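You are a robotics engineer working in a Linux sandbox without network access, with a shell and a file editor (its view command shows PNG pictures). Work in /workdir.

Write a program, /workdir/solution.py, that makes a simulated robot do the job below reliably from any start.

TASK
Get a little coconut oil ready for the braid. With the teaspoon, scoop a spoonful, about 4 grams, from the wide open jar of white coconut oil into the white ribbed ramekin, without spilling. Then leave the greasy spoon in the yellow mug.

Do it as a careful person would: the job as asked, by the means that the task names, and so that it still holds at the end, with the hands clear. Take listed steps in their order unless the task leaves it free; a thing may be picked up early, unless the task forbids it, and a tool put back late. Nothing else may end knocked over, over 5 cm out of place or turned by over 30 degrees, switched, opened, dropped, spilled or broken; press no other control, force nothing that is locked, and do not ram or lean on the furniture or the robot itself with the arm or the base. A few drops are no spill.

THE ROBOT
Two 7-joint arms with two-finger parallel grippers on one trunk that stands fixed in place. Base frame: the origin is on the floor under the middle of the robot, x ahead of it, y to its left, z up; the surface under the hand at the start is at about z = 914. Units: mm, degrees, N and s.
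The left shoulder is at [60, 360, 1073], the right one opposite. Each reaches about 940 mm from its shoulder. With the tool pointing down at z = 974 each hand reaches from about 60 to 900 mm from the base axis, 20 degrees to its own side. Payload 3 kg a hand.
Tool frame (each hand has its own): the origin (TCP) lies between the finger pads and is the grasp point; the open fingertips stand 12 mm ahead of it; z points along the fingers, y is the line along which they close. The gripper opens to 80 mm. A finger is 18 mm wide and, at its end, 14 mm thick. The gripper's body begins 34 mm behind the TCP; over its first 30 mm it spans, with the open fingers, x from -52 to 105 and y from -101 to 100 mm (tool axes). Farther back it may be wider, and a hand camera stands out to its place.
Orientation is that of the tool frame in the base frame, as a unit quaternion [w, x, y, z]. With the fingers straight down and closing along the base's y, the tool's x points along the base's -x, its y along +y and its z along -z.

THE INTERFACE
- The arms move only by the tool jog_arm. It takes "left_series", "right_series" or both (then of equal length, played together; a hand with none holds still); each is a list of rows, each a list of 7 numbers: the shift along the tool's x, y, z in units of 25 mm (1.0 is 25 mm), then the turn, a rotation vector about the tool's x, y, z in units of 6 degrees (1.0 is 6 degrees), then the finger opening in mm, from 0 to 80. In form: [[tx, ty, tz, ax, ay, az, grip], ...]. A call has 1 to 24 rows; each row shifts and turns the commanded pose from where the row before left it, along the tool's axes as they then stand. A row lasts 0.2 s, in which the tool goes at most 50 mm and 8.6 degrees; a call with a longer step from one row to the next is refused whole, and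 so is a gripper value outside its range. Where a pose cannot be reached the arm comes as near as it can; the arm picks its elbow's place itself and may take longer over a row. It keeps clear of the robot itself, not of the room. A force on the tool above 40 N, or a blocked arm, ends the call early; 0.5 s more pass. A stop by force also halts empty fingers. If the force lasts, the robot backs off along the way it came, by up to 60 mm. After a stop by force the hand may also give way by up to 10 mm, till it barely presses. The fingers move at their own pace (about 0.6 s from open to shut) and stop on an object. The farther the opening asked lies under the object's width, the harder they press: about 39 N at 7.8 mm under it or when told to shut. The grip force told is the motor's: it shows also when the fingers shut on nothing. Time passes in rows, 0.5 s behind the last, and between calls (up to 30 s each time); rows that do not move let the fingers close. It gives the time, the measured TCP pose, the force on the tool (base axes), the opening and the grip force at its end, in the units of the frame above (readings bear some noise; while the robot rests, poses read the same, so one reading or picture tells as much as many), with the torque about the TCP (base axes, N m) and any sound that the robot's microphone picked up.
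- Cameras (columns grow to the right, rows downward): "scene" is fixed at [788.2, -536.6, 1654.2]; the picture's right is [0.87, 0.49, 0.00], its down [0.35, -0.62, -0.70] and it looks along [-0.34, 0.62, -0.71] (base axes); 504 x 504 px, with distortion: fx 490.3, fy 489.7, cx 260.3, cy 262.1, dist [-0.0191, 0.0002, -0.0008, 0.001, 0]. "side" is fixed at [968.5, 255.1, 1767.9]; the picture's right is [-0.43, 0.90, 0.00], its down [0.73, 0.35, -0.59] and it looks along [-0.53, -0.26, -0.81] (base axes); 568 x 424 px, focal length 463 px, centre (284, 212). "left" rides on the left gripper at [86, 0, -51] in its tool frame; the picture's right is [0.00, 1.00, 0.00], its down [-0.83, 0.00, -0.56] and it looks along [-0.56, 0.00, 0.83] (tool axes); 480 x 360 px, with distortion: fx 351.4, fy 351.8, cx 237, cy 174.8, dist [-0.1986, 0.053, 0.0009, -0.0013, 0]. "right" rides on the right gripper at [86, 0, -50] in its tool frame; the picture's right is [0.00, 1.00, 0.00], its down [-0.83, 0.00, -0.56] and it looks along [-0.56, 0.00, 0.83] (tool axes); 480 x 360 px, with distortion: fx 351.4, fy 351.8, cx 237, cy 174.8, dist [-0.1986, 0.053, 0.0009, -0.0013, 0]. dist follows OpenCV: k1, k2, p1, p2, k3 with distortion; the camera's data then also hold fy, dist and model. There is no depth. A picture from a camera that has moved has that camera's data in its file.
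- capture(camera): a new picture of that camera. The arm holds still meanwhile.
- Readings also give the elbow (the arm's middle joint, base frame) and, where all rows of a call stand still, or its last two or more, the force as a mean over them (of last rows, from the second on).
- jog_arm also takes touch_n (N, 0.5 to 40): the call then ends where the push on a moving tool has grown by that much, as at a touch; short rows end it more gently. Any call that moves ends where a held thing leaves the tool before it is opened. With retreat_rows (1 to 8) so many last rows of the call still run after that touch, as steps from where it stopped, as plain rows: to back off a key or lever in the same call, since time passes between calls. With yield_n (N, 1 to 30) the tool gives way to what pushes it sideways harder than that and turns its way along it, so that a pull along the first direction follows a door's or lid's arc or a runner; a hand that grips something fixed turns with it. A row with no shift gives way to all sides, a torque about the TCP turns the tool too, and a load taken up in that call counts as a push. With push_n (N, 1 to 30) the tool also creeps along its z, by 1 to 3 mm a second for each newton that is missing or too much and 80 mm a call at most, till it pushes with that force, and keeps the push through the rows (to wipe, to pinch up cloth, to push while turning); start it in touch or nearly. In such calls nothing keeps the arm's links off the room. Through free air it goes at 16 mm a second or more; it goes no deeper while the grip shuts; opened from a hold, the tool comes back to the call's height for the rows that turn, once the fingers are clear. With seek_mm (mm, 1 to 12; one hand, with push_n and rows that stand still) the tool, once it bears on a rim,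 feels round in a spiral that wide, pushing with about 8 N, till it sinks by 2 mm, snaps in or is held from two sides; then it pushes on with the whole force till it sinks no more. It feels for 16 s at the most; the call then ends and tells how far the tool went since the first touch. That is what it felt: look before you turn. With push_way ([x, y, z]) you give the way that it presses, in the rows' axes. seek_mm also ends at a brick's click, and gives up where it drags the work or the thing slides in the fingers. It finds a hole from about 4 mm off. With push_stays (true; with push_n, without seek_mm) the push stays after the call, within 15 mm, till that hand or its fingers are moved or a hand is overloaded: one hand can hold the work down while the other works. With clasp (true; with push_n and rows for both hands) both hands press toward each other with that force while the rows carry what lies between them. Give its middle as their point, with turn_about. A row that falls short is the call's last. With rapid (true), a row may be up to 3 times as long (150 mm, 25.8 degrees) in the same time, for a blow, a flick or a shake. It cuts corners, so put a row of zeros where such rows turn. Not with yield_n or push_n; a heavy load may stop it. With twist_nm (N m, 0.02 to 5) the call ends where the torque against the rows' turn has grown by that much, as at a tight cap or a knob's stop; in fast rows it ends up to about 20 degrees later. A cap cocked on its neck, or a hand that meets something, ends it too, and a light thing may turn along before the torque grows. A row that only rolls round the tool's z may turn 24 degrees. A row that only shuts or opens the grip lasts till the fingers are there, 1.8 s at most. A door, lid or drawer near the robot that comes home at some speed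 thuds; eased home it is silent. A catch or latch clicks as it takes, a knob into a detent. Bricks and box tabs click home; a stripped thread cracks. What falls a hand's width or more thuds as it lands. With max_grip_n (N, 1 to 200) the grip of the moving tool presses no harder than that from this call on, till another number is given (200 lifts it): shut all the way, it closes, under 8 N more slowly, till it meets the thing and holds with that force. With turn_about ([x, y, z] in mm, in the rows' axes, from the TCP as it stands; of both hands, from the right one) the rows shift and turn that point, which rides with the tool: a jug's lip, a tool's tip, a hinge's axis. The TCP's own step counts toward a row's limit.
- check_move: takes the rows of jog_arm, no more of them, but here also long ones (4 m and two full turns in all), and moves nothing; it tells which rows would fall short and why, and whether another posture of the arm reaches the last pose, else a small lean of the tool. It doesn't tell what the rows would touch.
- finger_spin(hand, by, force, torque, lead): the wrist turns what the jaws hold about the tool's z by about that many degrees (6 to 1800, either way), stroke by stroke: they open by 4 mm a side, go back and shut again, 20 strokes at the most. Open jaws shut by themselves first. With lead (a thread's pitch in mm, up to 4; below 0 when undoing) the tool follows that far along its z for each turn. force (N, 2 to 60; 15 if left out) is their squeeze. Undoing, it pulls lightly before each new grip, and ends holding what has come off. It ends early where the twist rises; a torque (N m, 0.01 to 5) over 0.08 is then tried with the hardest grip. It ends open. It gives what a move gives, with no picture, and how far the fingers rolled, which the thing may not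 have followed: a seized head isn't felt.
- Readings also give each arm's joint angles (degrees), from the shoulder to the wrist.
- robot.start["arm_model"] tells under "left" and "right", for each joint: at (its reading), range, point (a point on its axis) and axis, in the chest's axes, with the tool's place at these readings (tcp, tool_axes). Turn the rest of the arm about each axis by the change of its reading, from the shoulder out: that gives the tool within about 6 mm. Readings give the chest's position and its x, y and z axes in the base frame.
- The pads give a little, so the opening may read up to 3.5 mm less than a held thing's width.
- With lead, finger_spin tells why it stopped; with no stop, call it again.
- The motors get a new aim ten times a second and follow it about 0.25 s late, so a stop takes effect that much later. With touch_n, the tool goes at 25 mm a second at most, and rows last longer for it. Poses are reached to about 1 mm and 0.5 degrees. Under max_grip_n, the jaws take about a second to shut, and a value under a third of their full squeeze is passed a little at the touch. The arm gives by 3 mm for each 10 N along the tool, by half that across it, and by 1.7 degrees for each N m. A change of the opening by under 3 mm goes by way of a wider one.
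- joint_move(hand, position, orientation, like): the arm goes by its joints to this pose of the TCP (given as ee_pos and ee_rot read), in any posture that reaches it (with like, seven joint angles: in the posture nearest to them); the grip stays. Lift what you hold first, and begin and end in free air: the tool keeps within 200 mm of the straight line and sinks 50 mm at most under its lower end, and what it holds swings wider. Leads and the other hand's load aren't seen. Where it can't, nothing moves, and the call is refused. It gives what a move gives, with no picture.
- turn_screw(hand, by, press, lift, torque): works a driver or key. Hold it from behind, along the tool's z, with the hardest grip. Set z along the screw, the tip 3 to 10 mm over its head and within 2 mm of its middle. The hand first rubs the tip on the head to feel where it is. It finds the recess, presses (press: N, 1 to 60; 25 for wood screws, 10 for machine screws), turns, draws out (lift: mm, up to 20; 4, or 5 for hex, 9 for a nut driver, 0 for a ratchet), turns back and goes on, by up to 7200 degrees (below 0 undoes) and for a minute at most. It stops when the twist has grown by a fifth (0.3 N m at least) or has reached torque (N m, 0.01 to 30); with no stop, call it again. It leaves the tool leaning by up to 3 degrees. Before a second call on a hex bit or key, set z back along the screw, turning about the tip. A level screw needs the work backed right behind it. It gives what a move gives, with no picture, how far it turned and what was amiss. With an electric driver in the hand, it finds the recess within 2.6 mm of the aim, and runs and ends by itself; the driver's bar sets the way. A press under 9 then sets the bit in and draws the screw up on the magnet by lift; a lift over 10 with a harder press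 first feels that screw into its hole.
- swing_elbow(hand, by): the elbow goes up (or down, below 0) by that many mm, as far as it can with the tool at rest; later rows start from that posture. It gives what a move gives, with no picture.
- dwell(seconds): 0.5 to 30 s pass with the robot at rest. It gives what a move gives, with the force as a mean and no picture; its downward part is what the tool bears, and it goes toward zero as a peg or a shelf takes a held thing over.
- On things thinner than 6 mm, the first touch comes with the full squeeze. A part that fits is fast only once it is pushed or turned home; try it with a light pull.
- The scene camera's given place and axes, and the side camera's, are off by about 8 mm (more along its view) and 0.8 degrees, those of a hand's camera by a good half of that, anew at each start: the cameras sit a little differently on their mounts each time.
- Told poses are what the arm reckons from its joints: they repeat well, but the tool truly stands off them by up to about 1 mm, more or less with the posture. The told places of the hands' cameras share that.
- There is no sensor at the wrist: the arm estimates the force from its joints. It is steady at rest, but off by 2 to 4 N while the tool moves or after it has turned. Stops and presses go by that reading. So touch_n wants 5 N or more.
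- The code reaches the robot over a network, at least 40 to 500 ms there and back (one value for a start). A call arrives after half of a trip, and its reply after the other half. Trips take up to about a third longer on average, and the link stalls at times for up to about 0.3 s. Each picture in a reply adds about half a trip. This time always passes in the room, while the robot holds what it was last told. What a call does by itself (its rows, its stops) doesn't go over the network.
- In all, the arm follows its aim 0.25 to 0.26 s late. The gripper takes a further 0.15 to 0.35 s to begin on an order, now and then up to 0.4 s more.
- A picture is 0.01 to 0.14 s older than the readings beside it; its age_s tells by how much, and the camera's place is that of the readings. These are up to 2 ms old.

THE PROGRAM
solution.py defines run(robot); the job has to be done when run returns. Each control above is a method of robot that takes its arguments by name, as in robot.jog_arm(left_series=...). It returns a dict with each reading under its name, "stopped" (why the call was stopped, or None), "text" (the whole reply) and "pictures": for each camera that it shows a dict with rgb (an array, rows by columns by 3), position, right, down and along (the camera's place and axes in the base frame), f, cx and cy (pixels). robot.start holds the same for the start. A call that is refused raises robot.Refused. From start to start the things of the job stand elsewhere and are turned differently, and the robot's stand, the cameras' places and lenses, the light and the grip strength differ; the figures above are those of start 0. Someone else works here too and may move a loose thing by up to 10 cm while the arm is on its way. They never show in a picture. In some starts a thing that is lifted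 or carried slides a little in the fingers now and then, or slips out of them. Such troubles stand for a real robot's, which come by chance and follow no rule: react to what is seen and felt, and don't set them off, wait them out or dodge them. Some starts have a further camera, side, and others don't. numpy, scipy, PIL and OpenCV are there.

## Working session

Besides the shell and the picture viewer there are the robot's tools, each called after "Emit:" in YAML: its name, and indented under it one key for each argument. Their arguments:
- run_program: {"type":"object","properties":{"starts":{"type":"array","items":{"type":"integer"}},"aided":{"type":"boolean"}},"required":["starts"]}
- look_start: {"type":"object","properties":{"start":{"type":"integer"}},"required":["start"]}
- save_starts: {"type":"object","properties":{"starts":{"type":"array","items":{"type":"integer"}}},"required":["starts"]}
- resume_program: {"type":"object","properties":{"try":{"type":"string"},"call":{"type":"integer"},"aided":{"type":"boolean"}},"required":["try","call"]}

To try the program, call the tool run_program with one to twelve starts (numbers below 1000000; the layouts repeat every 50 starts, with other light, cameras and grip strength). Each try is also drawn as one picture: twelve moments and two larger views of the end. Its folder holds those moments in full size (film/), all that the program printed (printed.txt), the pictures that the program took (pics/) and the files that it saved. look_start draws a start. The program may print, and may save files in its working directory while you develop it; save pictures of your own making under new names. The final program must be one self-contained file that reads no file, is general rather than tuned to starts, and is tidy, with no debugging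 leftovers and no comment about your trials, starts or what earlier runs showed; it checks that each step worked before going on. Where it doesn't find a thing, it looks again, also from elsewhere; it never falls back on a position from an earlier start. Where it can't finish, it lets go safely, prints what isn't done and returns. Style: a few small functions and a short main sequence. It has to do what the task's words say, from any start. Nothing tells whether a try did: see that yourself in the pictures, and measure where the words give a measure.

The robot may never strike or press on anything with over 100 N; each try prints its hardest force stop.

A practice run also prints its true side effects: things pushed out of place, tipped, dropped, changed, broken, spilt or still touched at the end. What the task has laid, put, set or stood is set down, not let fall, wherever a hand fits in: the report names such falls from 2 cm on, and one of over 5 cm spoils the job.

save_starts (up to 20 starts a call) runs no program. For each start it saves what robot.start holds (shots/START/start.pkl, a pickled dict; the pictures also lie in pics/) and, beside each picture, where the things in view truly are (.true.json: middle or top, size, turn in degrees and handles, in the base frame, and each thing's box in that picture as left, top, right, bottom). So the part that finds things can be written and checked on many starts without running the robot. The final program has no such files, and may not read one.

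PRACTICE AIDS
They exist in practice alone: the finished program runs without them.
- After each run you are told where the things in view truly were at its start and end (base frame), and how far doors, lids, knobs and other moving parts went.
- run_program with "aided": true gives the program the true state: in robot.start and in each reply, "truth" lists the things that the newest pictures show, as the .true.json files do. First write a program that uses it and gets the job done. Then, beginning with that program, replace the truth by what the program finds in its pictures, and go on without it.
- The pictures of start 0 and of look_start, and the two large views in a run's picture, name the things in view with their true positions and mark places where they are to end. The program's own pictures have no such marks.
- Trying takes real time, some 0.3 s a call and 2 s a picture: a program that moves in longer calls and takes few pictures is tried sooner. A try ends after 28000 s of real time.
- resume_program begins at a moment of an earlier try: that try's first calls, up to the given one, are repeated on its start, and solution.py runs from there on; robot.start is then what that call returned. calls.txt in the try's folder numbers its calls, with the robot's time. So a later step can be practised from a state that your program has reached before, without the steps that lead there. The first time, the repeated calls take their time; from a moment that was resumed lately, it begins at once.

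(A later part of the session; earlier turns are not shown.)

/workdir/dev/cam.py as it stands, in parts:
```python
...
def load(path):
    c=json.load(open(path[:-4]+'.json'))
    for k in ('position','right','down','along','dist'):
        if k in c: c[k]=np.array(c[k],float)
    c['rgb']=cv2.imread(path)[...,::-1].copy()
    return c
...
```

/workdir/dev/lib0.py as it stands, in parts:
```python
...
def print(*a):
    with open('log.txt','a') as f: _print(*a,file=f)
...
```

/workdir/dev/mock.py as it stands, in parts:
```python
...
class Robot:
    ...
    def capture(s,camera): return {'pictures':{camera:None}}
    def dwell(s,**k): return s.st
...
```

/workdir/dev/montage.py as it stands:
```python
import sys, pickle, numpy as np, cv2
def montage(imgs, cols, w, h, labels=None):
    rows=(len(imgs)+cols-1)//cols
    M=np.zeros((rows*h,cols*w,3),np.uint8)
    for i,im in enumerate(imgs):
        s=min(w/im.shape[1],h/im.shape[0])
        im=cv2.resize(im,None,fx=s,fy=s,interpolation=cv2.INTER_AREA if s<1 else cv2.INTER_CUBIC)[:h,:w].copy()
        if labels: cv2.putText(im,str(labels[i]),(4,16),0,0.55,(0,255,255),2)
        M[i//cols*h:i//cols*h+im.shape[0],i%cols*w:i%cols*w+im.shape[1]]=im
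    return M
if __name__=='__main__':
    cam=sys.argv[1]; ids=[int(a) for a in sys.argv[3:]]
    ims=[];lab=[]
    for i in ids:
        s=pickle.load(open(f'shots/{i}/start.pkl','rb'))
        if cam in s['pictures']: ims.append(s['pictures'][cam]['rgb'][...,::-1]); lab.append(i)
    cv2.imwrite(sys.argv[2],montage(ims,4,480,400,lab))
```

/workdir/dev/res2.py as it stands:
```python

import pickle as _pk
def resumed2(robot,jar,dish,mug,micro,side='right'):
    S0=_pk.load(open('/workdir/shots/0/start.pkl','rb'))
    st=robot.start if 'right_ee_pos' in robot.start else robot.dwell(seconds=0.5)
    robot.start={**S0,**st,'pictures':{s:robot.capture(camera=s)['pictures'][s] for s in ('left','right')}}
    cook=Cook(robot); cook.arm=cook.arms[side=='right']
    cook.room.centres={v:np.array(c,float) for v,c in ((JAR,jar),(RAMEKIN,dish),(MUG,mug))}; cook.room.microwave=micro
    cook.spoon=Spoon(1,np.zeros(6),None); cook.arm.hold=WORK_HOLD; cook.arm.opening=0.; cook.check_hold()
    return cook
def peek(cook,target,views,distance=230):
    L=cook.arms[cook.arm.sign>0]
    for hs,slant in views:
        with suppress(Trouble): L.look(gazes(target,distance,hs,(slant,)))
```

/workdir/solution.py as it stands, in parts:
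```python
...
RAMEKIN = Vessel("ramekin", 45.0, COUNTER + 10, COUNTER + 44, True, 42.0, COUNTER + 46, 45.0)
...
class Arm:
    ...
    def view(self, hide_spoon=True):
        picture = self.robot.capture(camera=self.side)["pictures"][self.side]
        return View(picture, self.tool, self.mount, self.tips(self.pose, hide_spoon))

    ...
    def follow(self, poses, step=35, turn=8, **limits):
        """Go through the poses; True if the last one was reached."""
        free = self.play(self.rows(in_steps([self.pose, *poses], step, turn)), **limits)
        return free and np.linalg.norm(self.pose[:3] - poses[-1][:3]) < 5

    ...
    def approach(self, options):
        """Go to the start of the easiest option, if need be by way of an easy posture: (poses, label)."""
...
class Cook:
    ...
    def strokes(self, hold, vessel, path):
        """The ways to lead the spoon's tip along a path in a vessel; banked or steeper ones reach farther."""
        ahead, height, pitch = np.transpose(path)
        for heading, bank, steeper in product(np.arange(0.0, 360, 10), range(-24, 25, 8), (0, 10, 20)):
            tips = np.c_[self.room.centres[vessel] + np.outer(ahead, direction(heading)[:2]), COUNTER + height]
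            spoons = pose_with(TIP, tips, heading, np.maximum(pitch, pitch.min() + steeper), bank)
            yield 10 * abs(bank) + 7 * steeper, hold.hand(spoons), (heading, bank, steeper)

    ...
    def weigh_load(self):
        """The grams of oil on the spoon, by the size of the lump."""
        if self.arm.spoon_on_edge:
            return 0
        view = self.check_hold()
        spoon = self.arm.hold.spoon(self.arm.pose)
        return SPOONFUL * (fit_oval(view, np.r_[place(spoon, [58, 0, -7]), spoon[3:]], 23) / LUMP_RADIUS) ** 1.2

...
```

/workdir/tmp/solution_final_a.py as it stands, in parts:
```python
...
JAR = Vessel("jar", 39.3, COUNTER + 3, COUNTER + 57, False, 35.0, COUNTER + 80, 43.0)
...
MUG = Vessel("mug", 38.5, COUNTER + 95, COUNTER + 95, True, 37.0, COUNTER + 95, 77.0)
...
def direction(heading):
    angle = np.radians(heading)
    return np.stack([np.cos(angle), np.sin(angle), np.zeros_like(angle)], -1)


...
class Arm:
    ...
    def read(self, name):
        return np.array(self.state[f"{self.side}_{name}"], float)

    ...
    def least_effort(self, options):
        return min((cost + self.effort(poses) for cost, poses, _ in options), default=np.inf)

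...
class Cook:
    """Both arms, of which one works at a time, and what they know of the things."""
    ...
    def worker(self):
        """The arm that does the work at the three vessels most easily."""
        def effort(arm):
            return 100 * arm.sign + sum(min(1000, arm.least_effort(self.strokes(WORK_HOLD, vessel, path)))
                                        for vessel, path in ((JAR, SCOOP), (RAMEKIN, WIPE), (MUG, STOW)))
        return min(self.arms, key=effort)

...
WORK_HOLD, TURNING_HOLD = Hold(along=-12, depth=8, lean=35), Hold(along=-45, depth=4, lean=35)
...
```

```bash
cd /workdir && cp tmp/solution_final_a.py solution.py; python - <<'E'
import cv2,glob,sys,json,numpy as np
sys.path.insert(0,'dev')
from montage import montage
def px(c,p):
    d=p-np.array(c['position']); z=d@c['along']; return (c['cx']+c['f']*(d@c['right'])/z,c['cy']+c['f']*(d@c['down'])/z)
ims=[];lab=[]
for cam in ('right','scene','side'):
  for r in ('066','067','068','069'):
    f=sorted(glob.glob(f'runs/{r}*/pics/*_{cam}.png'))[-1]; im=cv2.imread(f)
    if cam=='right': im=im[0:240,115:355]
    else: im=cv2.getRectSubPix(im,(80,80),tuple(map(float,px(json.load(open(f[:-3]+'json')),np.array([490,-111,940.])))))
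    ims.append(cv2.resize(im,(380,380),interpolation=cv2.INTER_CUBIC)); lab.append(r+cam)
cv2.imwrite('tmp/m.png',montage(ims,4,380,380,lab))
E
grep -h -A14 "> wipe" runs/056_*/log.txt runs/061_*/log.txt | grep -c hold
for d in runs/053_* runs/056_* runs/061_*; do echo -n "$d "; awk '/> wipe/{w=1} /> stow/{w=0} w&&/^ hold/{printf "%s %s %s | ",$2,$3,$4}' $d/log.txt; echo; done
```

```text
53
runs/053_start40 
runs/053_start41 
runs/053_start42 
runs/053_start43 
runs/053_start44 
runs/053_start45 
runs/053_start46 
runs/053_start47 
runs/053_start48 
runs/053_start49 
runs/056_start206 (-9.98, 7.86, 40.88) | (-9.68, 7.86, 33.19) | 
runs/056_start223 (-11.33, 7.86, 39.12) | (-11.21, 7.86, 31.93) | 
runs/056_start230 (-12.11, 7.86, 37.06) | (-12.04, 7.86, 34.56) | 
runs/056_start238 (-11.7, 7.86, 35.81) | (-11.51, 7.86, 28.69) | 
runs/056_start241 (-14.33, 7.86, 34.88) | (-13.8, 7.86, 30.19) | 
runs/056_start245 (-13.05, 7.86, 36.88) | (-12.45, 7.86, 33.56) | 
runs/056_start247 (-13.73, 7.86, 35.38) | (-13.13, 7.86, 31.0) | 
runs/056_start248 (-13.05, 7.86, 35.44) | (-12.49, 7.86, 32.25) | 
runs/061_start302 (-12.15, 7.86, 34.75) | (-12.23, 7.86, 28.62) | 
runs/061_start305 (-13.16, 7.86, 32.81) | (-13.24, 7.86, 26.31) | 
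runs/061_start309 (-9.9, 7.86, 38.62) | (-9.9, 7.86, 33.06) | 
runs/061_start311 (-12.45, 7.86, 36.06) | (-12.26, 7.86, 30.69) | 
runs/061_start315 (-11.36, 7.86, 37.5) | (-7.69, 7.86, 32.94) | 
runs/061_start317 (-13.54, 7.86, 35.5) | (-13.65, 7.86, 30.56) | 
runs/061_start318 (-12.38, 7.86, 35.31) | (-12.34, 7.86, 28.69) | 
runs/061_start321 (-11.66, 7.86, 35.06) | (-11.7, 7.86, 29.18) | 
runs/061_start324 (-13.84, 7.86, 34.0) | (-13.31, 7.86, 31.13) | 
runs/061_start335 (-11.03, 7.86, 37.25) | (-8.85, 7.86, 37.25) | 
runs/061_start339 (-13.42, 7.86, 35.81) | (-13.38, 7.86, 29.74) | 
runs/061_start343 (-12.15, 7.86, 36.3) | (-12.0, 7.86, 33.18) | awk: fatal: cannot open file `runs/053_start40/log.txt' for reading: No such file or directory
awk: fatal: cannot open file `runs/053_start41/log.txt' for reading: No such file or directory
awk: fatal: cannot open file `runs/053_start42/log.txt' for reading: No such file or directory
awk: fatal: cannot open file `runs/053_start43/log.txt' for reading: No such file or directory
awk: fatal: cannot open file `runs/053_start44/log.txt' for reading: No such file or directory
awk: fatal: cannot open file `runs/053_start45/log.txt' for reading: No such file or directory
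awk: fatal: cannot open file `runs/053_start46/log.txt' for reading: No such file or directory
awk: fatal: cannot open file `runs/053_start47/log.txt' for reading: No such file or directory
awk: fatal: cannot open file `runs/053_start48/log.txt' for reading: No such file or directory
awk: fatal: cannot open file `runs/053_start49/log.txt' for reading: No such file or directory
```

View /workdir/tmp/m.png

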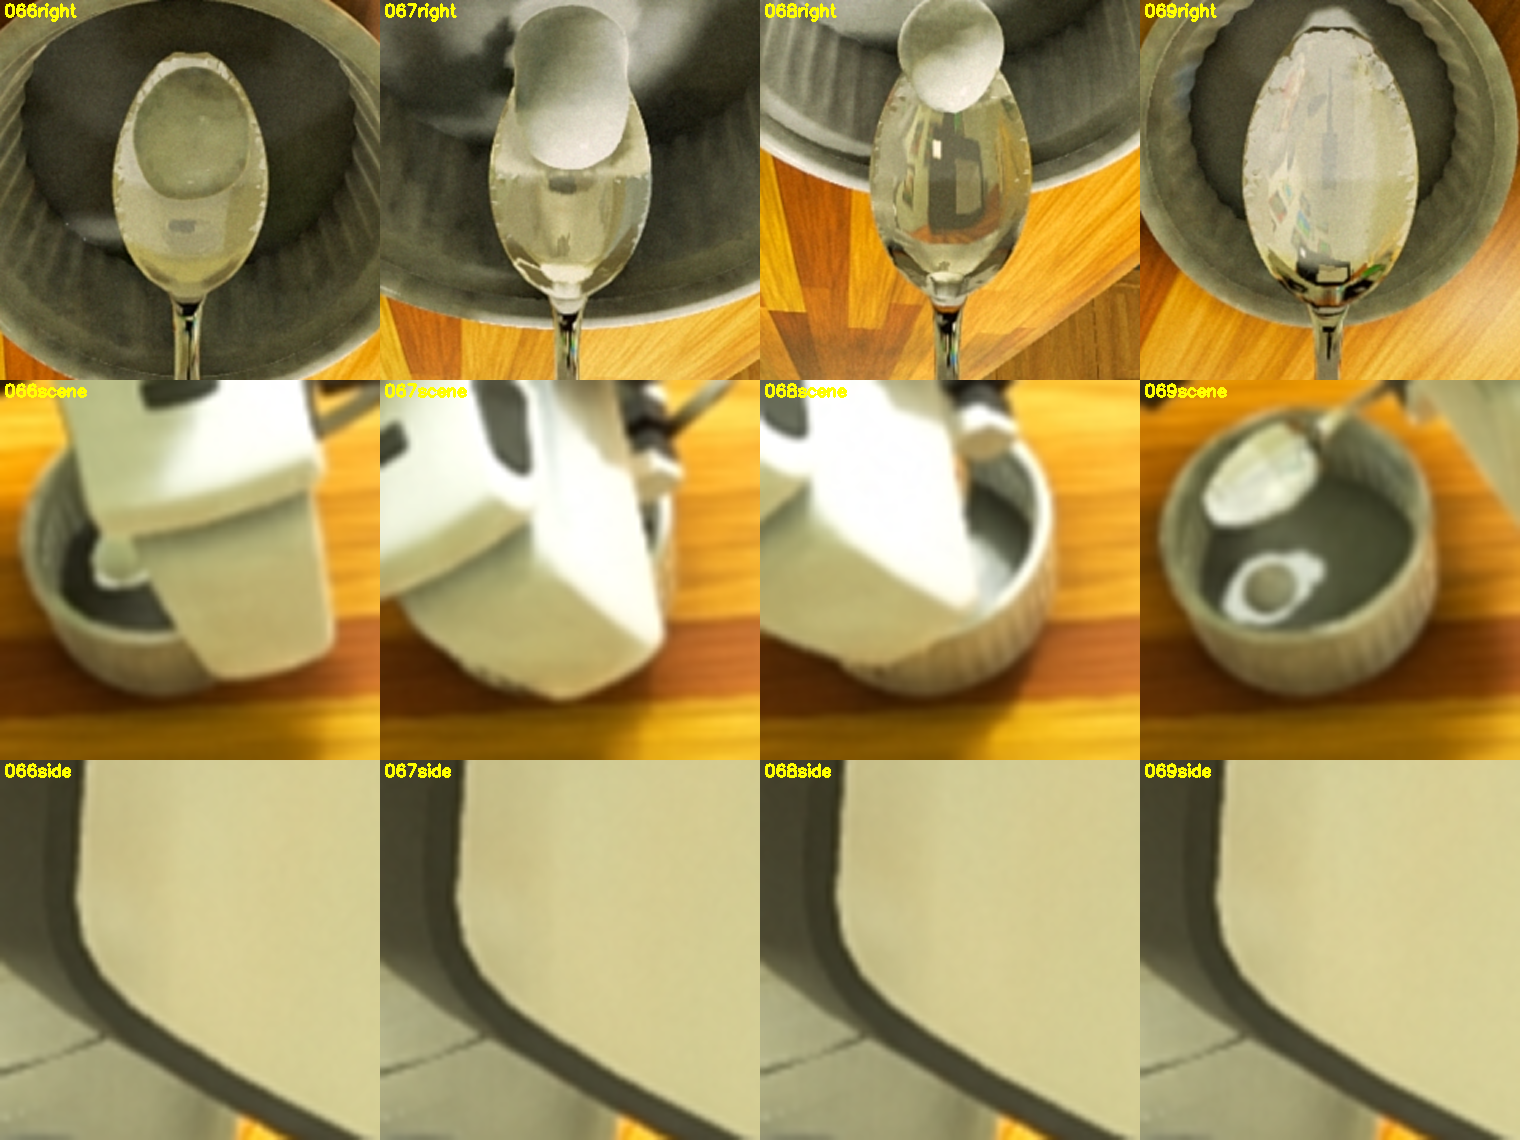

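```bash
cd /workdir && for d in $(ls -d runs/0[0-5]*_start* | awk -F_ '!s[$1]++'); do w=$(grep -hE -A1 "^WIPE *=" $d/solution.py | tr -d ' \n' | cut -c1-150); p=$(grep -hoE "WIPE[^=]*, *[0-9.]+\)" $d/solution.py | tail -1 | rev | cut -c1-6 | rev); echo "${d:5:3} $w $p"; done | uniq -f1; for f in dev/e{5,6,7,8,9,10,11,12,13,14,15}.py dev/r{1,2,3,4}.py dev/x{1,2}.py; do echo "== $f: $(wc -c <$f) $(grep -ciE 'wipe|dish|ramekin' $f)"; done
```

```text
002  
019 WIPE=[(20,75,50),(20,24,70),(20,7,70),(-15,7,70),(-15,36,70),(0,75,60)]STOW=[(5,120,65),(24,20,62)] 
020 WIPE=[(20,75,50),(20,22,70),(20,5,70),(-15,5,70),(-15,36,70),(0,75,60)]STOW=[(5,120,65),(26,12,60)] 
025 WIPE=[(24,66,20),(28,20,40),(28,4,40),(10,4,52),(-15,4,70),(-15,30,70),(5,56,45),(24,66,20)]STOW=[(5,120,65),(24,12,60)] 
029 WIPE=[(24,66,20),(27,20,40),(27,5.5,40),(10,4.5,52),(-15,4,70),(-15,30,70),(5,56,45),(24,66,20)]STOW=[(5,120,65),(26,11,62)] 
033  
034 WIPE=[(24,66,20),(27,20,40),(27,5.5,40),(10,4.5,52),(-15,4,70),(-15,30,70),(5,56,45),(24,66,20)]STOW=[(5,120,65),(26,11,62)] 
037 WIPE=[(24,66,20),(27,20,40),(27,5.5,40),(10,4.5,52),(-15,4,70),(-15,26,70),(-3,30,70),(-3,40,70),(8,56,45),(24,66,20)] 
058  
== dev/e5.py: 994 4
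== dev/e6.py: 663 1
== dev/e7.py: 689 1
== dev/e8.py: 755 2
== dev/e9.py: 514 4
== dev/e10.py: 665 0
== dev/e11.py: 1953 2
== dev/e12.py: 4942 7
== dev/e13.py: 1157 1
== dev/e14.py: 372 3
== dev/e15.py: 1184 7
== dev/r1.py: 204 0
== dev/r2.py: 762 1
== dev/r3.py: 243 0
== dev/r4.py: 495 0
== dev/x1.py: 850 0
== dev/x2.py: 798 0bash: rev: command not found
bash: rev: command not found
bash: rev: command not found
bash: rev: command not found
bash: rev: command not found
bash: rev: command not found
bash: rev: command not found
bash: rev: command not found
bash: rev: command not found
bash: rev: command not found
bash: rev: command not found
bash: rev: command not found
bash: rev: command not found
bash: rev: command not found
bash: rev: command not found
bash: rev: command not found
bash: rev: command not found
bash: rev: command not found
bash: rev: command not found
bash: rev: command not found
bash: rev: command not found
bash: rev: command not found
bash: rev: command not found
bash: rev: command not found
bash: rev: command not found
bash: rev: command not found
bash: rev: command not found
bash: rev: command not found
bash: rev: command not found
bash: rev: command not found
bash: rev: command not found
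bash: rev: command not found
bash: rev: command not found
bash: rev: command not found
bash: rev: command not found
bash: rev: command not found
bash: rev: command not found
bash: rev: command not found
bash: rev: command not found
bash: rev: command not found
bash: rev: command not found
bash: rev: command not found
bash: rev: command not found
bash: rev: command not found
bash: rev: command not found
bash: rev: command not found
bash: rev: command not found
bash: rev: command not found
bash: rev: command not found
bash: rev: command not found
bash: rev: command not found
bash: rev: command not found
bash: rev: command not found
bash: rev: command not found
bash: rev: command not found
bash: rev: command not found
bash: rev: command not found
bash: rev: command not found
bash: rev: command not found
bash: rev: command not found
bash: rev: command not found
bash: rev: command not found
bash: rev: command not found
bash: rev: command not found
bash: rev: command not found
bash: rev: command not found
bash: rev: command not found
bash: rev: command not found
bash: rev: command not found
bash: rev: command not found
bash: rev: command not found
bash: rev: command not found
bash: rev: command not found
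bash: rev: command not found
bash: rev: command not found
bash: rev: command not found
bash: rev: command not found
bash: rev: command not found
bash: rev: command not found
bash: rev: command not found
bash: rev: command not found
bash: rev: command not found
bash: rev: command not found
bash: rev: command not found
bash: rev: command not found
bash: rev: command not found
bash: rev: command not found
bash: rev: command not found
bash: rev: command not found
bash: rev: command not found
bash: rev: command not found
bash: rev: command not found
bash: rev: command not found
bash: rev: command not found
bash: rev: command not found
bash: rev: command not found
bash: rev: command not found
bash: rev: command not found
bash: rev: command not found
bash: rev: command not found
bash: rev: command not found
bash: rev: command not found
bash: rev: command not found
bash: rev: command not found
bash: rev: command not found
bash: rev: command not found
bash: rev: command not found
bash: rev: command not found
bash: rev: command not found
bash: rev: command not found
```

```bash
cd /workdir && for d in runs/044_start24 runs/048_start20; do echo $d; cat $d/printed.txt; grep -E "^> (wipe|sees_d|stow)|^ lump|^ hold|STOP" $d/log.txt | awk '/> wipe/{w=1} w' | cut -c1-110 | head -16; done
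cat > dev/r9.py <<'E'
def run(robot):
    cook=resumed2(robot,*PLACES); arm=cook.arm
    print('load',cook.weigh_load(),np.round(arm.hold,1))
    poses,label=arm.approach(cook.strokes(arm.hold,RAMEKIN,PATH)); print(label)
    way=np.r_[0,np.cumsum(np.maximum(np.linalg.norm(np.diff(PATH,axis=0)[:,:2],axis=1),SLOW*np.abs(np.diff(PATH,axis=0)[:,2])))]
    last=0
    for k in STOPS:
        w=np.interp(k,range(len(way)),way); marks=np.linspace(last,w,int(np.ceil((w-last)/PACE))+1)[1:]; last=w
        arm.follow(np.transpose([np.interp(marks,way,c) for c in poses.T])); arm.view()
    print('load',cook.weigh_load(),np.round(arm.hold,1)); robot.capture(camera='scene'); robot.dwell(seconds=3)
E
cat > dev/wv.py <<'E'
import cv2,glob,sys,json,numpy as np
sys.path.insert(0,'dev')
from montage import montage
def dish(k):
    for f in glob.glob(f'shots/{k%50}/pics/*.true.json'):
        for t in json.load(open(f))['things']:
            if t['name']=='oil dish': return np.array(t['centre'])
def px(c,p):
    d=p-np.array(c['position']); z=d@c['along']; return (c['cx']+c['f']*(d@c['right'])/z,c['cy']+c['f']*(d@c['down'])/z)
rows=[]
for r in sys.argv[1:]:
    d=glob.glob(f'runs/{r}*')[0]; ims=[]
    for f in sorted(glob.glob(d+'/pics/*.png'))[4:]:
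        im=cv2.imread(f)
        if 'scene' in f: im=cv2.getRectSubPix(im,(70,80),tuple(map(float,px(json.load(open(f[:-3]+'json')),dish(int(d.split('start')[1]))))))
        else: im=im[0:220,140:332]
        ims.append(im)
    rows.append(montage(ims,8,175,200,[r]+['']*30))
w=max(r.shape[1] for r in rows)
cv2.imwrite('tmp/m.png',np.vstack([np.pad(r,((0,0),(0,w-r.shape[1]),(0,0))) for r in rows]))
E
cat > dev/w.sh <<'E'
#!/bin/bash
cd /workdir; cat src/*.py dev/res2.py dev/r9.py > solution.py; echo "PLACES=(598,18),(490,-111),(671,-116),-392; PACE=2.2; SLOW=0; $1" >> solution.py
E
chmod +x dev/w.sh; dev/w.sh "PATH=WIPE; STOPS=[2,3,3.5,4,4.5,5,9]"
```

```text
runs/044_start24
The spoon carries about 0.0 g of oil.
The spoon carries about 3.5 g of oil.
Done: a spoonful of oil in the ramekin.
Done: the spoon in the mug.
runs/048_start20
The spoon carries about 4.1 g of oil.
Done: a spoonful of oil in the ramekin.
Not done: the spoon in the mug (the right arm cannot reach its work).
> wipe call 77
 hold (-13.05, 7.86, 36.62) match 0.57 mid [689.8, 20.1, 1023.6] [119.9, 7.5, -0.3] true [690.0, 17.0, 1024.0]
 lump 11.94 ([-2.2, -1.6, 14.0, 10.1], 0.62)
 hold (-14.89, 7.86, 29.49) match 0.37 mid [700.8, 2.7, 1003.1] [120.1, 12.7, 0.3] true [701.0, -3.0, 1004.0] 
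 lump 6.87 ([-10.0, -2.0, 7.6, 6.2], 0.42)
 hold (-16.99, 7.86, 29.24) match 0.42 mid [688.8, 24.9, 1025.6] [119.8, 0.1, -0.1] true [690.0, 17.0, 1026.0]
 lump 0.0 ([4.7, -3.4, 8.6, 6.1], 0.27)
 hold (-15.6, 7.86, 28.81) match 0.39 mid [700.1, 5.1, 1001.0] [119.8, 11.8, -0.1] true [700.0, -1.0, 1002.0] 
 lump 6.44 ([-12.7, -2.0, 7.6, 5.5], 0.44)
 hold (-18.41, 7.86, 29.75) match 0.4 mid [687.5, 26.4, 1026.1] [120.0, 1.2, 0.1] true [689.0, 17.0, 1026.0] y
 lump 0.0 ([3.1, -3.3, 6.7, 6.4], 0.28)
 hold (-2.44, 7.86, 31.12) match 0.34 mid [707.1, -7.4, 1000.0] [120.0, 14.5, 0.2] true [701.0, -2.0, 1002.0] 
 lump 7.05 ([-13.3, -2.0, 8.4, 5.9], 0.5)
> sees_dollop call 110
 lump 14.45 ([-2.3, 17.2, 14.3, 14.6], 0.63)
> stow_spoon call 117grep: runs/044_start24/log.txt: No such file or directory
```

Emit:
resume_program:
  try: "064_start918936"
  call: 42

```text
start 918936: the program ran to its end; ended at 128 s after 25 calls; force stops 0; side effects: spilled 4 ml or g; spoon is still touched; something was spilt; picture: runs/070_start918936/film.png
truly, at the start (base frame, mm): teaspoon middle [408.0, 152.0, 921.0], turned 168.0 degrees; coconut oil jar middle [598.0, 18.0, 954.0], turned 17.0 degrees; oil dish middle [490.0, -111.0, 937.0], turned -3.0 degrees; mug middle [654.0, -110.0, 961.0], turned 161.0 degrees; one key middle [495.0, -398.0, 1030.0], slid to -0.0 (shut 0.0, open 2.0); four key middle [494.0, -398.0, 1016.0], slid to -0.0 (shut 0.0, open 2.0); five key middle [473.0, -398.0, 1016.0], slid to -0.0 (shut 0.0, open 2.0); seven key middle [494.0, -398.0, 1000.0], slid to -0.0 (shut 0.0, open 2.0); eight key middle [473.0, -398.0, 1000.0], slid to -0.0 (shut 0.0, open 2.0); nine key middle [452.0, -398.0, 1000.0], slid to -0.0 (shut 0.0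, open 2.0); stop key middle [494.0, -398.0, 985.0], slid to -0.0 (shut 0.0, open 2.0); zero key middle [473.0, -398.0, 985.0], slid to -0.0 (shut 0.0, open 2.0); microwave door middle [700.0, -411.0, 1055.0], turned to -0.0 degrees (shut 0.0, open 100.0); start key middle [452.0, -398.0, 985.0], slid to -0.0 (shut 0.0, open 2.0); door release button middle [473.0, -396.0, 956.0], slid to -0.0 (shut 0.0, open 5.0); oil bottle cap middle [950.0, 370.0, 1049.0], turned -100.0 degrees
truly, at the end (base frame, mm): teaspoon middle [483.0, -69.0, 1004.0], turned -80.0 degrees; coconut oil jar middle [598.0, 18.0, 954.0], turned 17.0 degrees; oil dish middle [490.0, -111.0, 937.0], turned -3.0 degrees; mug middle [654.0, -110.0, 961.0], turned 161.0 degrees; top kitchen chest drawer middle [594.0, 154.0, 784.0], slid to 0.0 (shut 0.0, open 455.0); microwave door middle [700.0, -411.0, 1055.0], turned to -0.0 degrees (shut 0.0, open 100.0); oil brush middle [870.0, 165.0, 918.0], turned -177.0 degrees; second kitchen chest drawer middle [594.0, 154.0, 640.0], slid to 0.0 (shut 0.0, open 455.0)
truly, parts that move: one key slides from 0 (shut) to 2 (open) mm: -0 at the start, -0 to -0 on the way, -0 at the end; four key slides from 0 (shut) to 2 (open) mm: -0 at the start, -0 to -0 on the way, -0 at the end; five key slides from 0 (shut) to 2 (open) mm: -0 at the start, -0 to -0 on the way, -0 at the end; seven key slides from 0 (shut) to 2 (open) mm: -0 at the start, -0 to -0 on the way, -0 at the end; eight key slides from 0 (shut) to 2 (open) mm: -0 at the start, -0 to -0 on the way, -0 at the end; nine key slides from 0 (shut) to 2 (open) mm: -0 at the start, -0 to -0 on the way, -0 at the end; stop key slides from 0 (shut) to 2 (open) mm: -0 at the start, -0 to -0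 on the way, -0 at the end; zero key slides from 0 (shut) to 2 (open) mm: -0 at the start, -0 to -0 on the way, -0 at the end
load 4.068859589054438 [-11.6   8.   35.2   0. ]
(np.float64(280.0), 0, 0)
load 3.657227325215219 [-10.8   8.   30.8   0. ]
```

```bash
cd /workdir && dev/w.sh "SLOW=0.7; PATH=[(24,66,20),(27,20,40),(27,5.5,40),(22,4.5,68),(-15,4,70),(-15,26,70),(-3,30,70),(-3,40,70),(8,56,45),(24,66,20)]; STOPS=[3,3.35,3.7,4,4.5,5,9]"
```

```text
(no output)
```

Emit:
resume_program:
  try: "064_start918936"
  call: 42

```text
start 918936: the program ran to its end; ended at 129 s after 25 calls; force stops 0; side effects: spoon is still touched; picture: runs/071_start918936/film.png
truly, at the start (base frame, mm): teaspoon middle [408.0, 152.0, 921.0], turned 168.0 degrees; coconut oil jar middle [598.0, 18.0, 954.0], turned 17.0 degrees; oil dish middle [490.0, -111.0, 937.0], turned -3.0 degrees; mug middle [654.0, -110.0, 961.0], turned 161.0 degrees; one key middle [495.0, -398.0, 1030.0], slid to -0.0 (shut 0.0, open 2.0); four key middle [494.0, -398.0, 1016.0], slid to -0.0 (shut 0.0, open 2.0); five key middle [473.0, -398.0, 1016.0], slid to -0.0 (shut 0.0, open 2.0); seven key middle [494.0, -398.0, 1000.0], slid to -0.0 (shut 0.0, open 2.0); eight key middle [473.0, -398.0, 1000.0], slid to -0.0 (shut 0.0, open 2.0); nine key middle [452.0, -398.0, 1000.0], slid to -0.0 (shut 0.0, open 2.0); stop key middle [494.0, -398.0, 985.0], slid to -0.0 (shut 0.0, open 2.0); zero key middle [473.0, -398.0, 985.0], slid to -0.0 (shut 0.0, open 2.0); microwave door middle [700.0, -411.0, 1055.0], turned to -0.0 degrees (shut 0.0, open 100.0); start key middle [452.0, -398.0, 985.0], slid to -0.0 (shut 0.0, open 2.0); door release button middle [473.0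, -396.0, 956.0], slid to -0.0 (shut 0.0, open 5.0); oil bottle cap middle [950.0, 370.0, 1049.0], turned -100.0 degrees
truly, at the end (base frame, mm): teaspoon middle [469.0, -73.0, 1004.0], turned -60.0 degrees; coconut oil jar middle [598.0, 18.0, 954.0], turned 17.0 degrees; oil dish middle [490.0, -111.0, 937.0], turned -3.0 degrees; mug middle [654.0, -110.0, 961.0], turned 161.0 degrees; top kitchen chest drawer middle [594.0, 154.0, 784.0], slid to 0.0 (shut 0.0, open 455.0)
truly, parts that move: one key slides from 0 (shut) to 2 (open) mm: -0 at the start, -0 to -0 on the way, -0 at the end; four key slides from 0 (shut) to 2 (open) mm: -0 at the start, -0 to -0 on the way, -0 at the end; five key slides from 0 (shut) to 2 (open) mm: -0 at the start, -0 to -0 on the way, -0 at the end; seven key slides from 0 (shut) to 2 (open) mm: -0 at the start, -0 to -0 on the way, -0 at the end; eight key slides from 0 (shut) to 2 (open) mm: -0 at the start, -0 to -0 on the way, -0 at the end; nine key slides from 0 (shut) to 2 (open) mm: -0 at the start, -0 to -0 on the way, -0 at the end; stop key slides from 0 (shut) to 2 (open) mm: -0 at the start, -0 to -0 on the way, -0 at the end; zero key slides from 0 (shut) to 2 (open) mm: -0 at the start, -0 to -0 on the way, -0 at the end
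load 4.068859589054438 [-11.6   8.   35.3   0. ]
(np.float64(300.0), 0, 0)
load 0.0 [-10.8   8.   31.    0. ]
```

```bash
cd /workdir && python dev/wv.py 070 071
```

```text
(no output)
```

View /workdir/tmp/m.png

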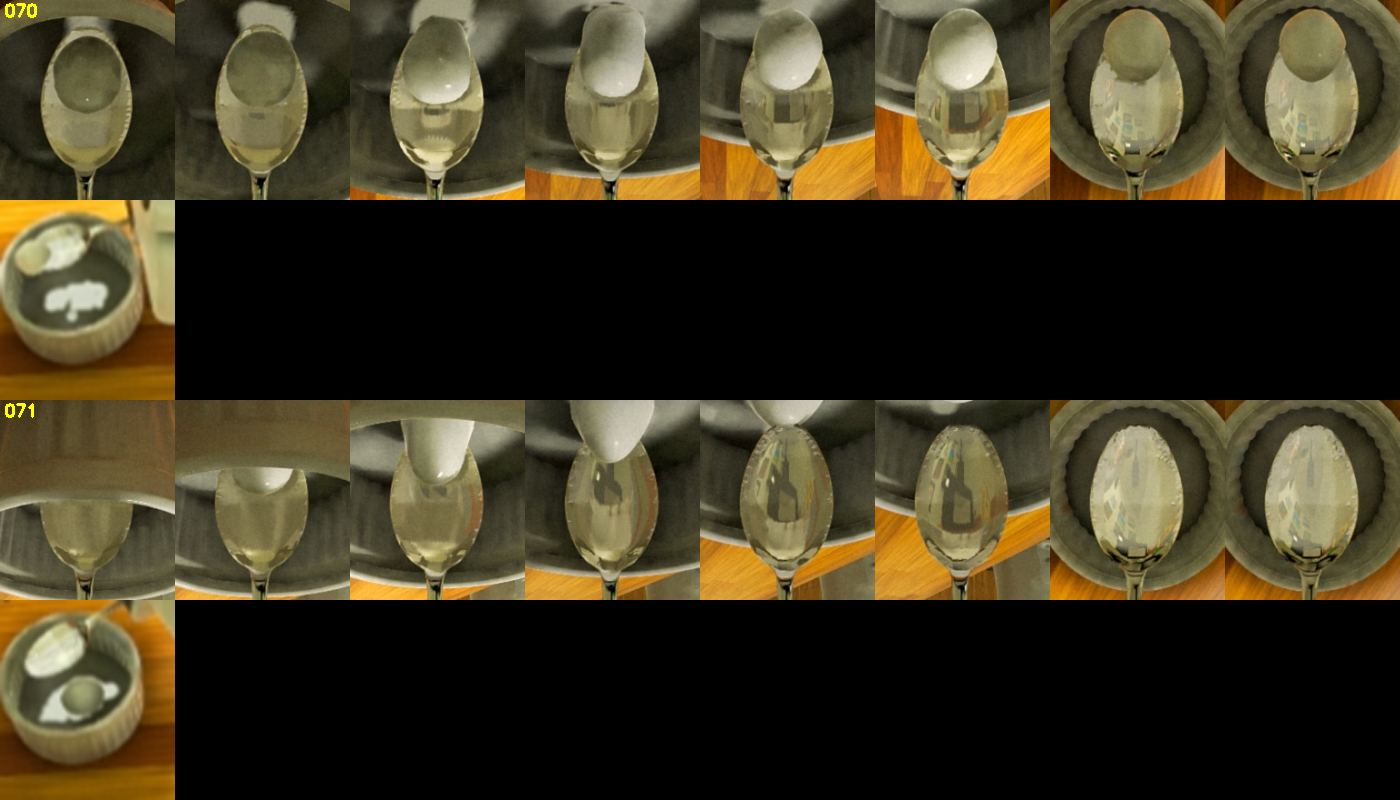

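```bash
cd /workdir && sed -i 's/\[4:\]:/[4:]:/; s/montage(ims,8,175,200/montage(ims[:-2]+ims[-1:],8,175,200/' dev/wv.py && dev/w.sh "SLOW=0.7; PACE=1.1; PATH=[(24,66,20),(27,20,40),(27,5.5,40),(22,4.5,68),(-15,4,70),(-15,26,70),(-3,30,70),(-3,40,70),(8,56,45),(24,66,20)]; STOPS=[2,3.5,3.75,4,4.5,5,9]"
```

```text
(no output)
```

Emit:
resume_program:
  try: "064_start918936"
  call: 42

```text
start 918936: the program ran to its end; ended at 149 s after 28 calls; force stops 0; side effects: spoon is still touched; picture: runs/072_start918936/film.png
truly, at the start (base frame, mm): teaspoon middle [408.0, 152.0, 921.0], turned 168.0 degrees; coconut oil jar middle [598.0, 18.0, 954.0], turned 17.0 degrees; oil dish middle [490.0, -111.0, 937.0], turned -3.0 degrees; mug middle [654.0, -110.0, 961.0], turned 161.0 degrees; one key middle [495.0, -398.0, 1030.0], slid to -0.0 (shut 0.0, open 2.0); four key middle [494.0, -398.0, 1016.0], slid to -0.0 (shut 0.0, open 2.0); five key middle [473.0, -398.0, 1016.0], slid to -0.0 (shut 0.0, open 2.0); seven key middle [494.0, -398.0, 1000.0], slid to -0.0 (shut 0.0, open 2.0); eight key middle [473.0, -398.0, 1000.0], slid to -0.0 (shut 0.0, open 2.0); nine key middle [452.0, -398.0, 1000.0], slid to -0.0 (shut 0.0, open 2.0); stop key middle [494.0, -398.0, 985.0], slid to -0.0 (shut 0.0, open 2.0); zero key middle [473.0, -398.0, 985.0], slid to -0.0 (shut 0.0, open 2.0); microwave door middle [700.0, -411.0, 1055.0], turned to -0.0 degrees (shut 0.0, open 100.0); start key middle [452.0, -398.0, 985.0], slid to -0.0 (shut 0.0, open 2.0); door release button middle [473.0, -396.0, 956.0], slid to -0.0 (shut 0.0, open 5.0); oil bottle cap middle [950.0, 370.0, 1049.0], turned -100.0 degrees
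truly, at the end (base frame, mm): teaspoon middle [469.0, -74.0, 1004.0], turned -60.0 degrees; coconut oil jar middle [598.0, 18.0, 954.0], turned 17.0 degrees; oil dish middle [490.0, -111.0, 937.0], turned -3.0 degrees; mug middle [654.0, -110.0, 961.0], turned 161.0 degrees; top kitchen chest drawer middle [594.0, 154.0, 784.0], slid to 0.0 (shut 0.0, open 455.0)
truly, parts that move: one key slides from 0 (shut) to 2 (open) mm: -0 at the start, -0 to -0 on the way, -0 at the end; four key slides from 0 (shut) to 2 (open) mm: -0 at the start, -0 to -0 on the way, -0 at the end; five key slides from 0 (shut) to 2 (open) mm: -0 at the start, -0 to -0 on the way, -0 at the end; seven key slides from 0 (shut) to 2 (open) mm: -0 at the start, -0 to -0 on the way, -0 at the end; eight key slides from 0 (shut) to 2 (open) mm: -0 at the start, -0 to -0 on the way, -0 at the end; nine key slides from 0 (shut) to 2 (open) mm: -0 at the start, -0 to -0 on the way, -0 at the end; stop key slides from 0 (shut) to 2 (open) mm: -0 at the start, -0 to -0 on the way, -0 at the end; zero key slides from 0 (shut) to 2 (open) mm: -0 at the start, -0 to -0 on the way, -0 at the end
load 4.0819687311324016 [-11.6   8.   35.3   0. ]
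(np.float64(300.0), 0, 0)
load 0.0 [-11.    8.   30.9   0. ]
```

```bash
cd /workdir && sed -i 's/; arm.view()$/; k in DWELL and robot.dwell(seconds=DWELL[k]); arm.view()/' dev/r9.py && sed -i 's/SLOW=0;/SLOW=0; DWELL={};/' dev/w.sh && dev/w.sh "DWELL={3:8}; PATH=[(24,66,20),(27,20,40),(27,5.5,40),(10,4.5,70),(-15,4,70),(-15,26,70),(-3,30,70),(-3,40,70),(8,56,45),(24,66,20)]; STOPS=[2.99,3,3.5,4,4.5,5,9]"
```

```text
(no output)
```

Emit:
resume_program:
  try: "064_start918936"
  call: 42

```text
start 918936: the program ran to its end; ended at 137 s after 26 calls; force stops 0; side effects: spilled 4 ml or g; spoon is still touched; something was spilt; picture: runs/073_start918936/film.png
truly, at the start (base frame, mm): teaspoon middle [408.0, 152.0, 921.0], turned 168.0 degrees; coconut oil jar middle [598.0, 18.0, 954.0], turned 17.0 degrees; oil dish middle [490.0, -111.0, 937.0], turned -3.0 degrees; mug middle [654.0, -110.0, 961.0], turned 161.0 degrees; one key middle [495.0, -398.0, 1030.0], slid to -0.0 (shut 0.0, open 2.0); four key middle [494.0, -398.0, 1016.0], slid to -0.0 (shut 0.0, open 2.0); five key middle [473.0, -398.0, 1016.0], slid to -0.0 (shut 0.0, open 2.0); seven key middle [494.0, -398.0, 1000.0], slid to -0.0 (shut 0.0, open 2.0); eight key middle [473.0, -398.0, 1000.0], slid to -0.0 (shut 0.0, open 2.0); nine key middle [452.0, -398.0, 1000.0], slid to -0.0 (shut 0.0, open 2.0); stop key middle [494.0, -398.0, 985.0], slid to -0.0 (shut 0.0, open 2.0); zero key middle [473.0, -398.0, 985.0], slid to -0.0 (shut 0.0, open 2.0); microwave door middle [700.0, -411.0, 1055.0], turned to -0.0 degrees (shut 0.0, open 100.0); start key middle [452.0, -398.0, 985.0], slid to -0.0 (shut 0.0, open 2.0); door release button middle [473.0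, -396.0, 956.0], slid to -0.0 (shut 0.0, open 5.0); oil bottle cap middle [950.0, 370.0, 1049.0], turned -100.0 degrees
truly, at the end (base frame, mm): teaspoon middle [468.0, -73.0, 1003.0], turned -60.0 degrees; coconut oil jar middle [598.0, 18.0, 954.0], turned 17.0 degrees; oil dish middle [490.0, -111.0, 937.0], turned -3.0 degrees; mug middle [654.0, -110.0, 961.0], turned 161.0 degrees; top kitchen chest drawer middle [594.0, 154.0, 784.0], slid to 0.0 (shut 0.0, open 455.0)
truly, parts that move: one key slides from 0 (shut) to 2 (open) mm: -0 at the start, -0 to -0 on the way, -0 at the end; four key slides from 0 (shut) to 2 (open) mm: -0 at the start, -0 to -0 on the way, -0 at the end; five key slides from 0 (shut) to 2 (open) mm: -0 at the start, -0 to -0 on the way, -0 at the end; seven key slides from 0 (shut) to 2 (open) mm: -0 at the start, -0 to -0 on the way, -0 at the end; eight key slides from 0 (shut) to 2 (open) mm: -0 at the start, -0 to -0 on the way, -0 at the end; nine key slides from 0 (shut) to 2 (open) mm: -0 at the start, -0 to -0 on the way, -0 at the end; stop key slides from 0 (shut) to 2 (open) mm: -0 at the start, -0 to -0 on the way, -0 at the end; zero key slides from 0 (shut) to 2 (open) mm: -0 at the start, -0 to -0 on the way, -0 at the end
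load 4.067666452837573 [-11.6   8.   35.3   0. ]
(np.float64(300.0), 0, 0)
load 3.717272980018972 [-10.9   8.   31.7   0. ]
```

```bash
cd /workdir && python dev/wv.py 072 073
```

```text
(no output)
```

View /workdir/tmp/m.png

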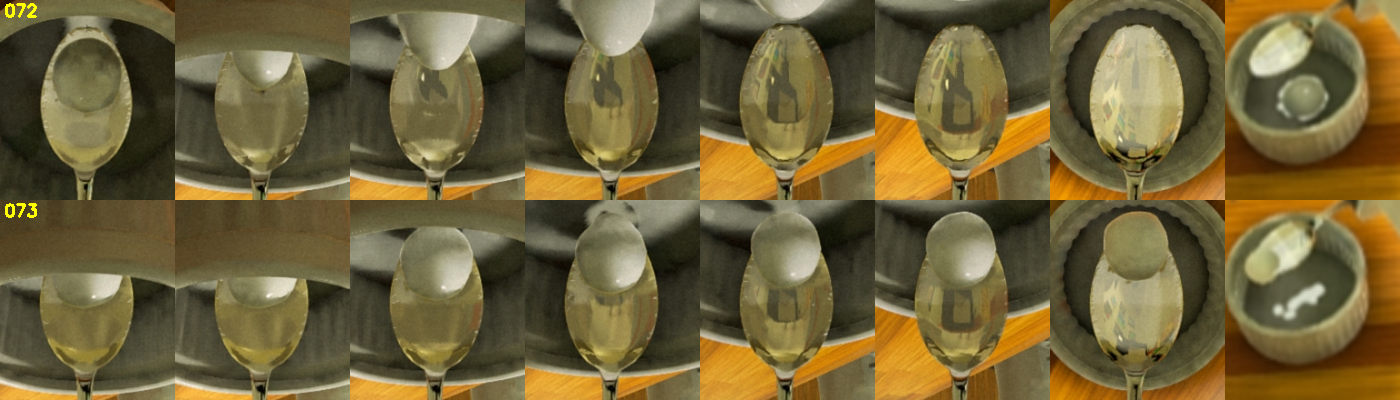

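```bash
cd /workdir && cat > dev/t77.py <<'E'
import glob,json,pickle,types,numpy as np
exec(''.join(open(f).read() for f in sorted(glob.glob('src/*.py'))))
tail=[(-15,26,70),(-3,30,70),(-3,40,70),(8,56,45),(24,66,20)]; head=[(24,66,20),(27,20,40),(27,5.5,40)]
P={'old':head+[(10,4.5,52),(-15,4,70)]+tail,'v1':head+[(22,4.5,68),(-15,4,70)]+tail,'v80':head+[(22,4.5,80),(-15,4,80)]+tail}
E=[]
for k in range(50):
    T={}
    for f in glob.glob(f'shots/{k}/pics/*.true.json'):
        for t in json.load(open(f))['things']: T[t['name']]=t
    cook=Cook(types.SimpleNamespace(start=pickle.load(open(f'shots/{k}/start.pkl','rb'))))
    cook.room.centres={JAR:np.array(T['coconut oil jar']['centre'][:2]),RAMEKIN:np.array(T['oil dish']['centre'][:2]),MUG:np.array(T['mug']['centre'][:2])-18.5*direction(float(T['mug']['yaw']))[:2]}
    keys=[t['centre'][1] for n,t in T.items() if n.endswith(' key')]; cook.room.microwave=(keys[0] if keys else -348)+6
    row=[]
    for n,p in P.items():
        WIPE=p; w=cook.worker(); row+=[w.sign,w.least_effort(cook.strokes(WORK_HOLD,RAMEKIN,p))]
    E.append(row)
    if max(row[1::2])>110 or len(set(row[::2]))>1: print(k,np.round(row),cook.room.centres[RAMEKIN])
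print(np.median(E,0),np.max(E,0))
E
python dev/t77.py; dev/w.sh "SLOW=0.7; PATH=np.add([(24,66,20),(27,20,40),(27,5.5,40),(22,4.5,68),(-15,4,70),(-15,26,70),(-3,30,70),(-3,40,70),(8,56,45),(24,66,20)],(-3,1,0)); STOPS=[2,3.5,3.75,4,4.5,5,9]"
```

```text
Still running in the background as job /tmp/bash_jobs.1000/5efb5e360894 (pid 17558).
```

Emit:
resume_program:
  try: "064_start918936"
  call: 42

```text
start 918936: the program ran to its end; ended at 138 s after 26 calls; force stops 0; side effects: spilled 4 ml or g; spoon is still touched; something was spilt; picture: runs/074_start918936/film.png
truly, at the start (base frame, mm): teaspoon middle [408.0, 152.0, 921.0], turned 168.0 degrees; coconut oil jar middle [598.0, 18.0, 954.0], turned 17.0 degrees; oil dish middle [490.0, -111.0, 937.0], turned -3.0 degrees; mug middle [654.0, -110.0, 961.0], turned 161.0 degrees; one key middle [495.0, -398.0, 1030.0], slid to -0.0 (shut 0.0, open 2.0); four key middle [494.0, -398.0, 1016.0], slid to -0.0 (shut 0.0, open 2.0); five key middle [473.0, -398.0, 1016.0], slid to -0.0 (shut 0.0, open 2.0); seven key middle [494.0, -398.0, 1000.0], slid to -0.0 (shut 0.0, open 2.0); eight key middle [473.0, -398.0, 1000.0], slid to -0.0 (shut 0.0, open 2.0); nine key middle [452.0, -398.0, 1000.0], slid to -0.0 (shut 0.0, open 2.0); stop key middle [494.0, -398.0, 985.0], slid to -0.0 (shut 0.0, open 2.0); zero key middle [473.0, -398.0, 985.0], slid to -0.0 (shut 0.0, open 2.0); microwave door middle [700.0, -411.0, 1055.0], turned to -0.0 degrees (shut 0.0, open 100.0); start key middle [452.0, -398.0, 985.0], slid to -0.0 (shut 0.0, open 2.0); door release button middle [473.0, -396.0, 956.0], slid to -0.0 (shut 0.0, open 5.0); oil bottle cap middle [950.0, 370.0, 1049.0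], turned -100.0 degrees
truly, at the end (base frame, mm): teaspoon middle [469.0, -73.0, 1003.0], turned -60.0 degrees; coconut oil jar middle [598.0, 18.0, 954.0], turned 17.0 degrees; oil dish middle [490.0, -111.0, 937.0], turned -3.0 degrees; mug middle [654.0, -110.0, 961.0], turned 161.0 degrees; top kitchen chest drawer middle [594.0, 154.0, 784.0], slid to 0.0 (shut 0.0, open 455.0)
truly, parts that move: one key slides from 0 (shut) to 2 (open) mm: -0 at the start, -0 to -0 on the way, -0 at the end; four key slides from 0 (shut) to 2 (open) mm: -0 at the start, -0 to -0 on the way, -0 at the end; five key slides from 0 (shut) to 2 (open) mm: -0 at the start, -0 to -0 on the way, -0 at the end; seven key slides from 0 (shut) to 2 (open) mm: -0 at the start, -0 to -0 on the way, -0 at the end; eight key slides from 0 (shut) to 2 (open) mm: -0 at the start, -0 to -0 on the way, -0 at the end; nine key slides from 0 (shut) to 2 (open) mm: -0 at the start, -0 to -0 on the way, -0 at the end; stop key slides from 0 (shut) to 2 (open) mm: -0 at the start, -0 to -0 on the way, -0 at the end; zero key slides from 0 (shut) to 2 (open) mm: -0 at the start, -0 to -0 on the way, -0 at the end
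load 4.067666452837573 [-11.6   8.   35.3   0. ]
(np.float64(300.0), 0, 0)
load 4.32104934742168 [-11.    8.   30.9   0. ]
```

```bash
cd /workdir && sed -i 's/; arm.view()$/; arm.view(); print(k,arm.read("wrist_force"),end=" ")/' dev/r9.py; dev/w.sh "SLOW=0.7; PATH=[(24,66,20),(27,20,40),(27,8,40),(26,4,72),(-15,2,72),(-15,26,70),(-3,30,70),(-3,40,70),(8,56,45),(24,66,20)]; STOPS=[3,3.5,3.75,4,4.5,5,9]"
```

```text
(no output)
```

Emit:
resume_program:
  try: "064_start918936"
  call: 42

```text
start 918936: the program ran to its end; ended at 128 s after 25 calls; force stops 0; side effects: spoon is still touched; picture: runs/075_start918936/film.png
truly, at the start (base frame, mm): teaspoon middle [408.0, 152.0, 921.0], turned 168.0 degrees; coconut oil jar middle [598.0, 18.0, 954.0], turned 17.0 degrees; oil dish middle [490.0, -111.0, 937.0], turned -3.0 degrees; mug middle [654.0, -110.0, 961.0], turned 161.0 degrees; one key middle [495.0, -398.0, 1030.0], slid to -0.0 (shut 0.0, open 2.0); four key middle [494.0, -398.0, 1016.0], slid to -0.0 (shut 0.0, open 2.0); five key middle [473.0, -398.0, 1016.0], slid to -0.0 (shut 0.0, open 2.0); seven key middle [494.0, -398.0, 1000.0], slid to -0.0 (shut 0.0, open 2.0); eight key middle [473.0, -398.0, 1000.0], slid to -0.0 (shut 0.0, open 2.0); nine key middle [452.0, -398.0, 1000.0], slid to -0.0 (shut 0.0, open 2.0); stop key middle [494.0, -398.0, 985.0], slid to -0.0 (shut 0.0, open 2.0); zero key middle [473.0, -398.0, 985.0], slid to -0.0 (shut 0.0, open 2.0); microwave door middle [700.0, -411.0, 1055.0], turned to -0.0 degrees (shut 0.0, open 100.0); start key middle [452.0, -398.0, 985.0], slid to -0.0 (shut 0.0, open 2.0); door release button middle [473.0, -396.0, 956.0], slid to -0.0 (shut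 0.0, open 5.0); oil bottle cap middle [950.0, 370.0, 1049.0], turned -100.0 degrees
truly, at the end (base frame, mm): teaspoon middle [527.0, -133.0, 1005.0], turned 150.0 degrees; coconut oil jar middle [598.0, 18.0, 954.0], turned 17.0 degrees; oil dish middle [490.0, -111.0, 937.0], turned -3.0 degrees; mug middle [654.0, -110.0, 961.0], turned 161.0 degrees; top kitchen chest drawer middle [594.0, 154.0, 784.0], slid to 0.0 (shut 0.0, open 455.0); oil brush middle [870.0, 165.0, 918.0], turned -177.0 degrees
truly, parts that move: one key slides from 0 (shut) to 2 (open) mm: -0 at the start, -0 to -0 on the way, -0 at the end; four key slides from 0 (shut) to 2 (open) mm: -0 at the start, -0 to -0 on the way, -0 at the end; five key slides from 0 (shut) to 2 (open) mm: -0 at the start, -0 to -0 on the way, -0 at the end; seven key slides from 0 (shut) to 2 (open) mm: -0 at the start, -0 to -0 on the way, -0 at the end; eight key slides from 0 (shut) to 2 (open) mm: -0 at the start, -0 to -0 on the way, -0 at the end; nine key slides from 0 (shut) to 2 (open) mm: -0 at the start, -0 to -0 on the way, -0 at the end; stop key slides from 0 (shut) to 2 (open) mm: -0 at the start, -0 to -0 on the way, -0 at the end; zero key slides from 0 (shut) to 2 (open) mm: -0 at the start, -0 to -0 on the way, -0 at the end
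load 4.067666452837573 [-11.6   8.   35.3   0. ]
(np.float64(150.0), 0, 0)
3 [-0.4 -3.9 -0.1] 3.5 [ 0.6 -3.   1.6] 3.75 [-0.2 -2.9  0.1] 4 [-0.3 -3.2 -1.4] 4.5 [-0.7 -3.6 -0.3] 5 [-0.5 -4.   0.1] 9 [1.  0.1 0.8] load 0.0 [-11.1   8.   28.9   0. ]
```

```bash
cd /workdir && python dev/wv.py 074 075
```

```text
(no output)
```

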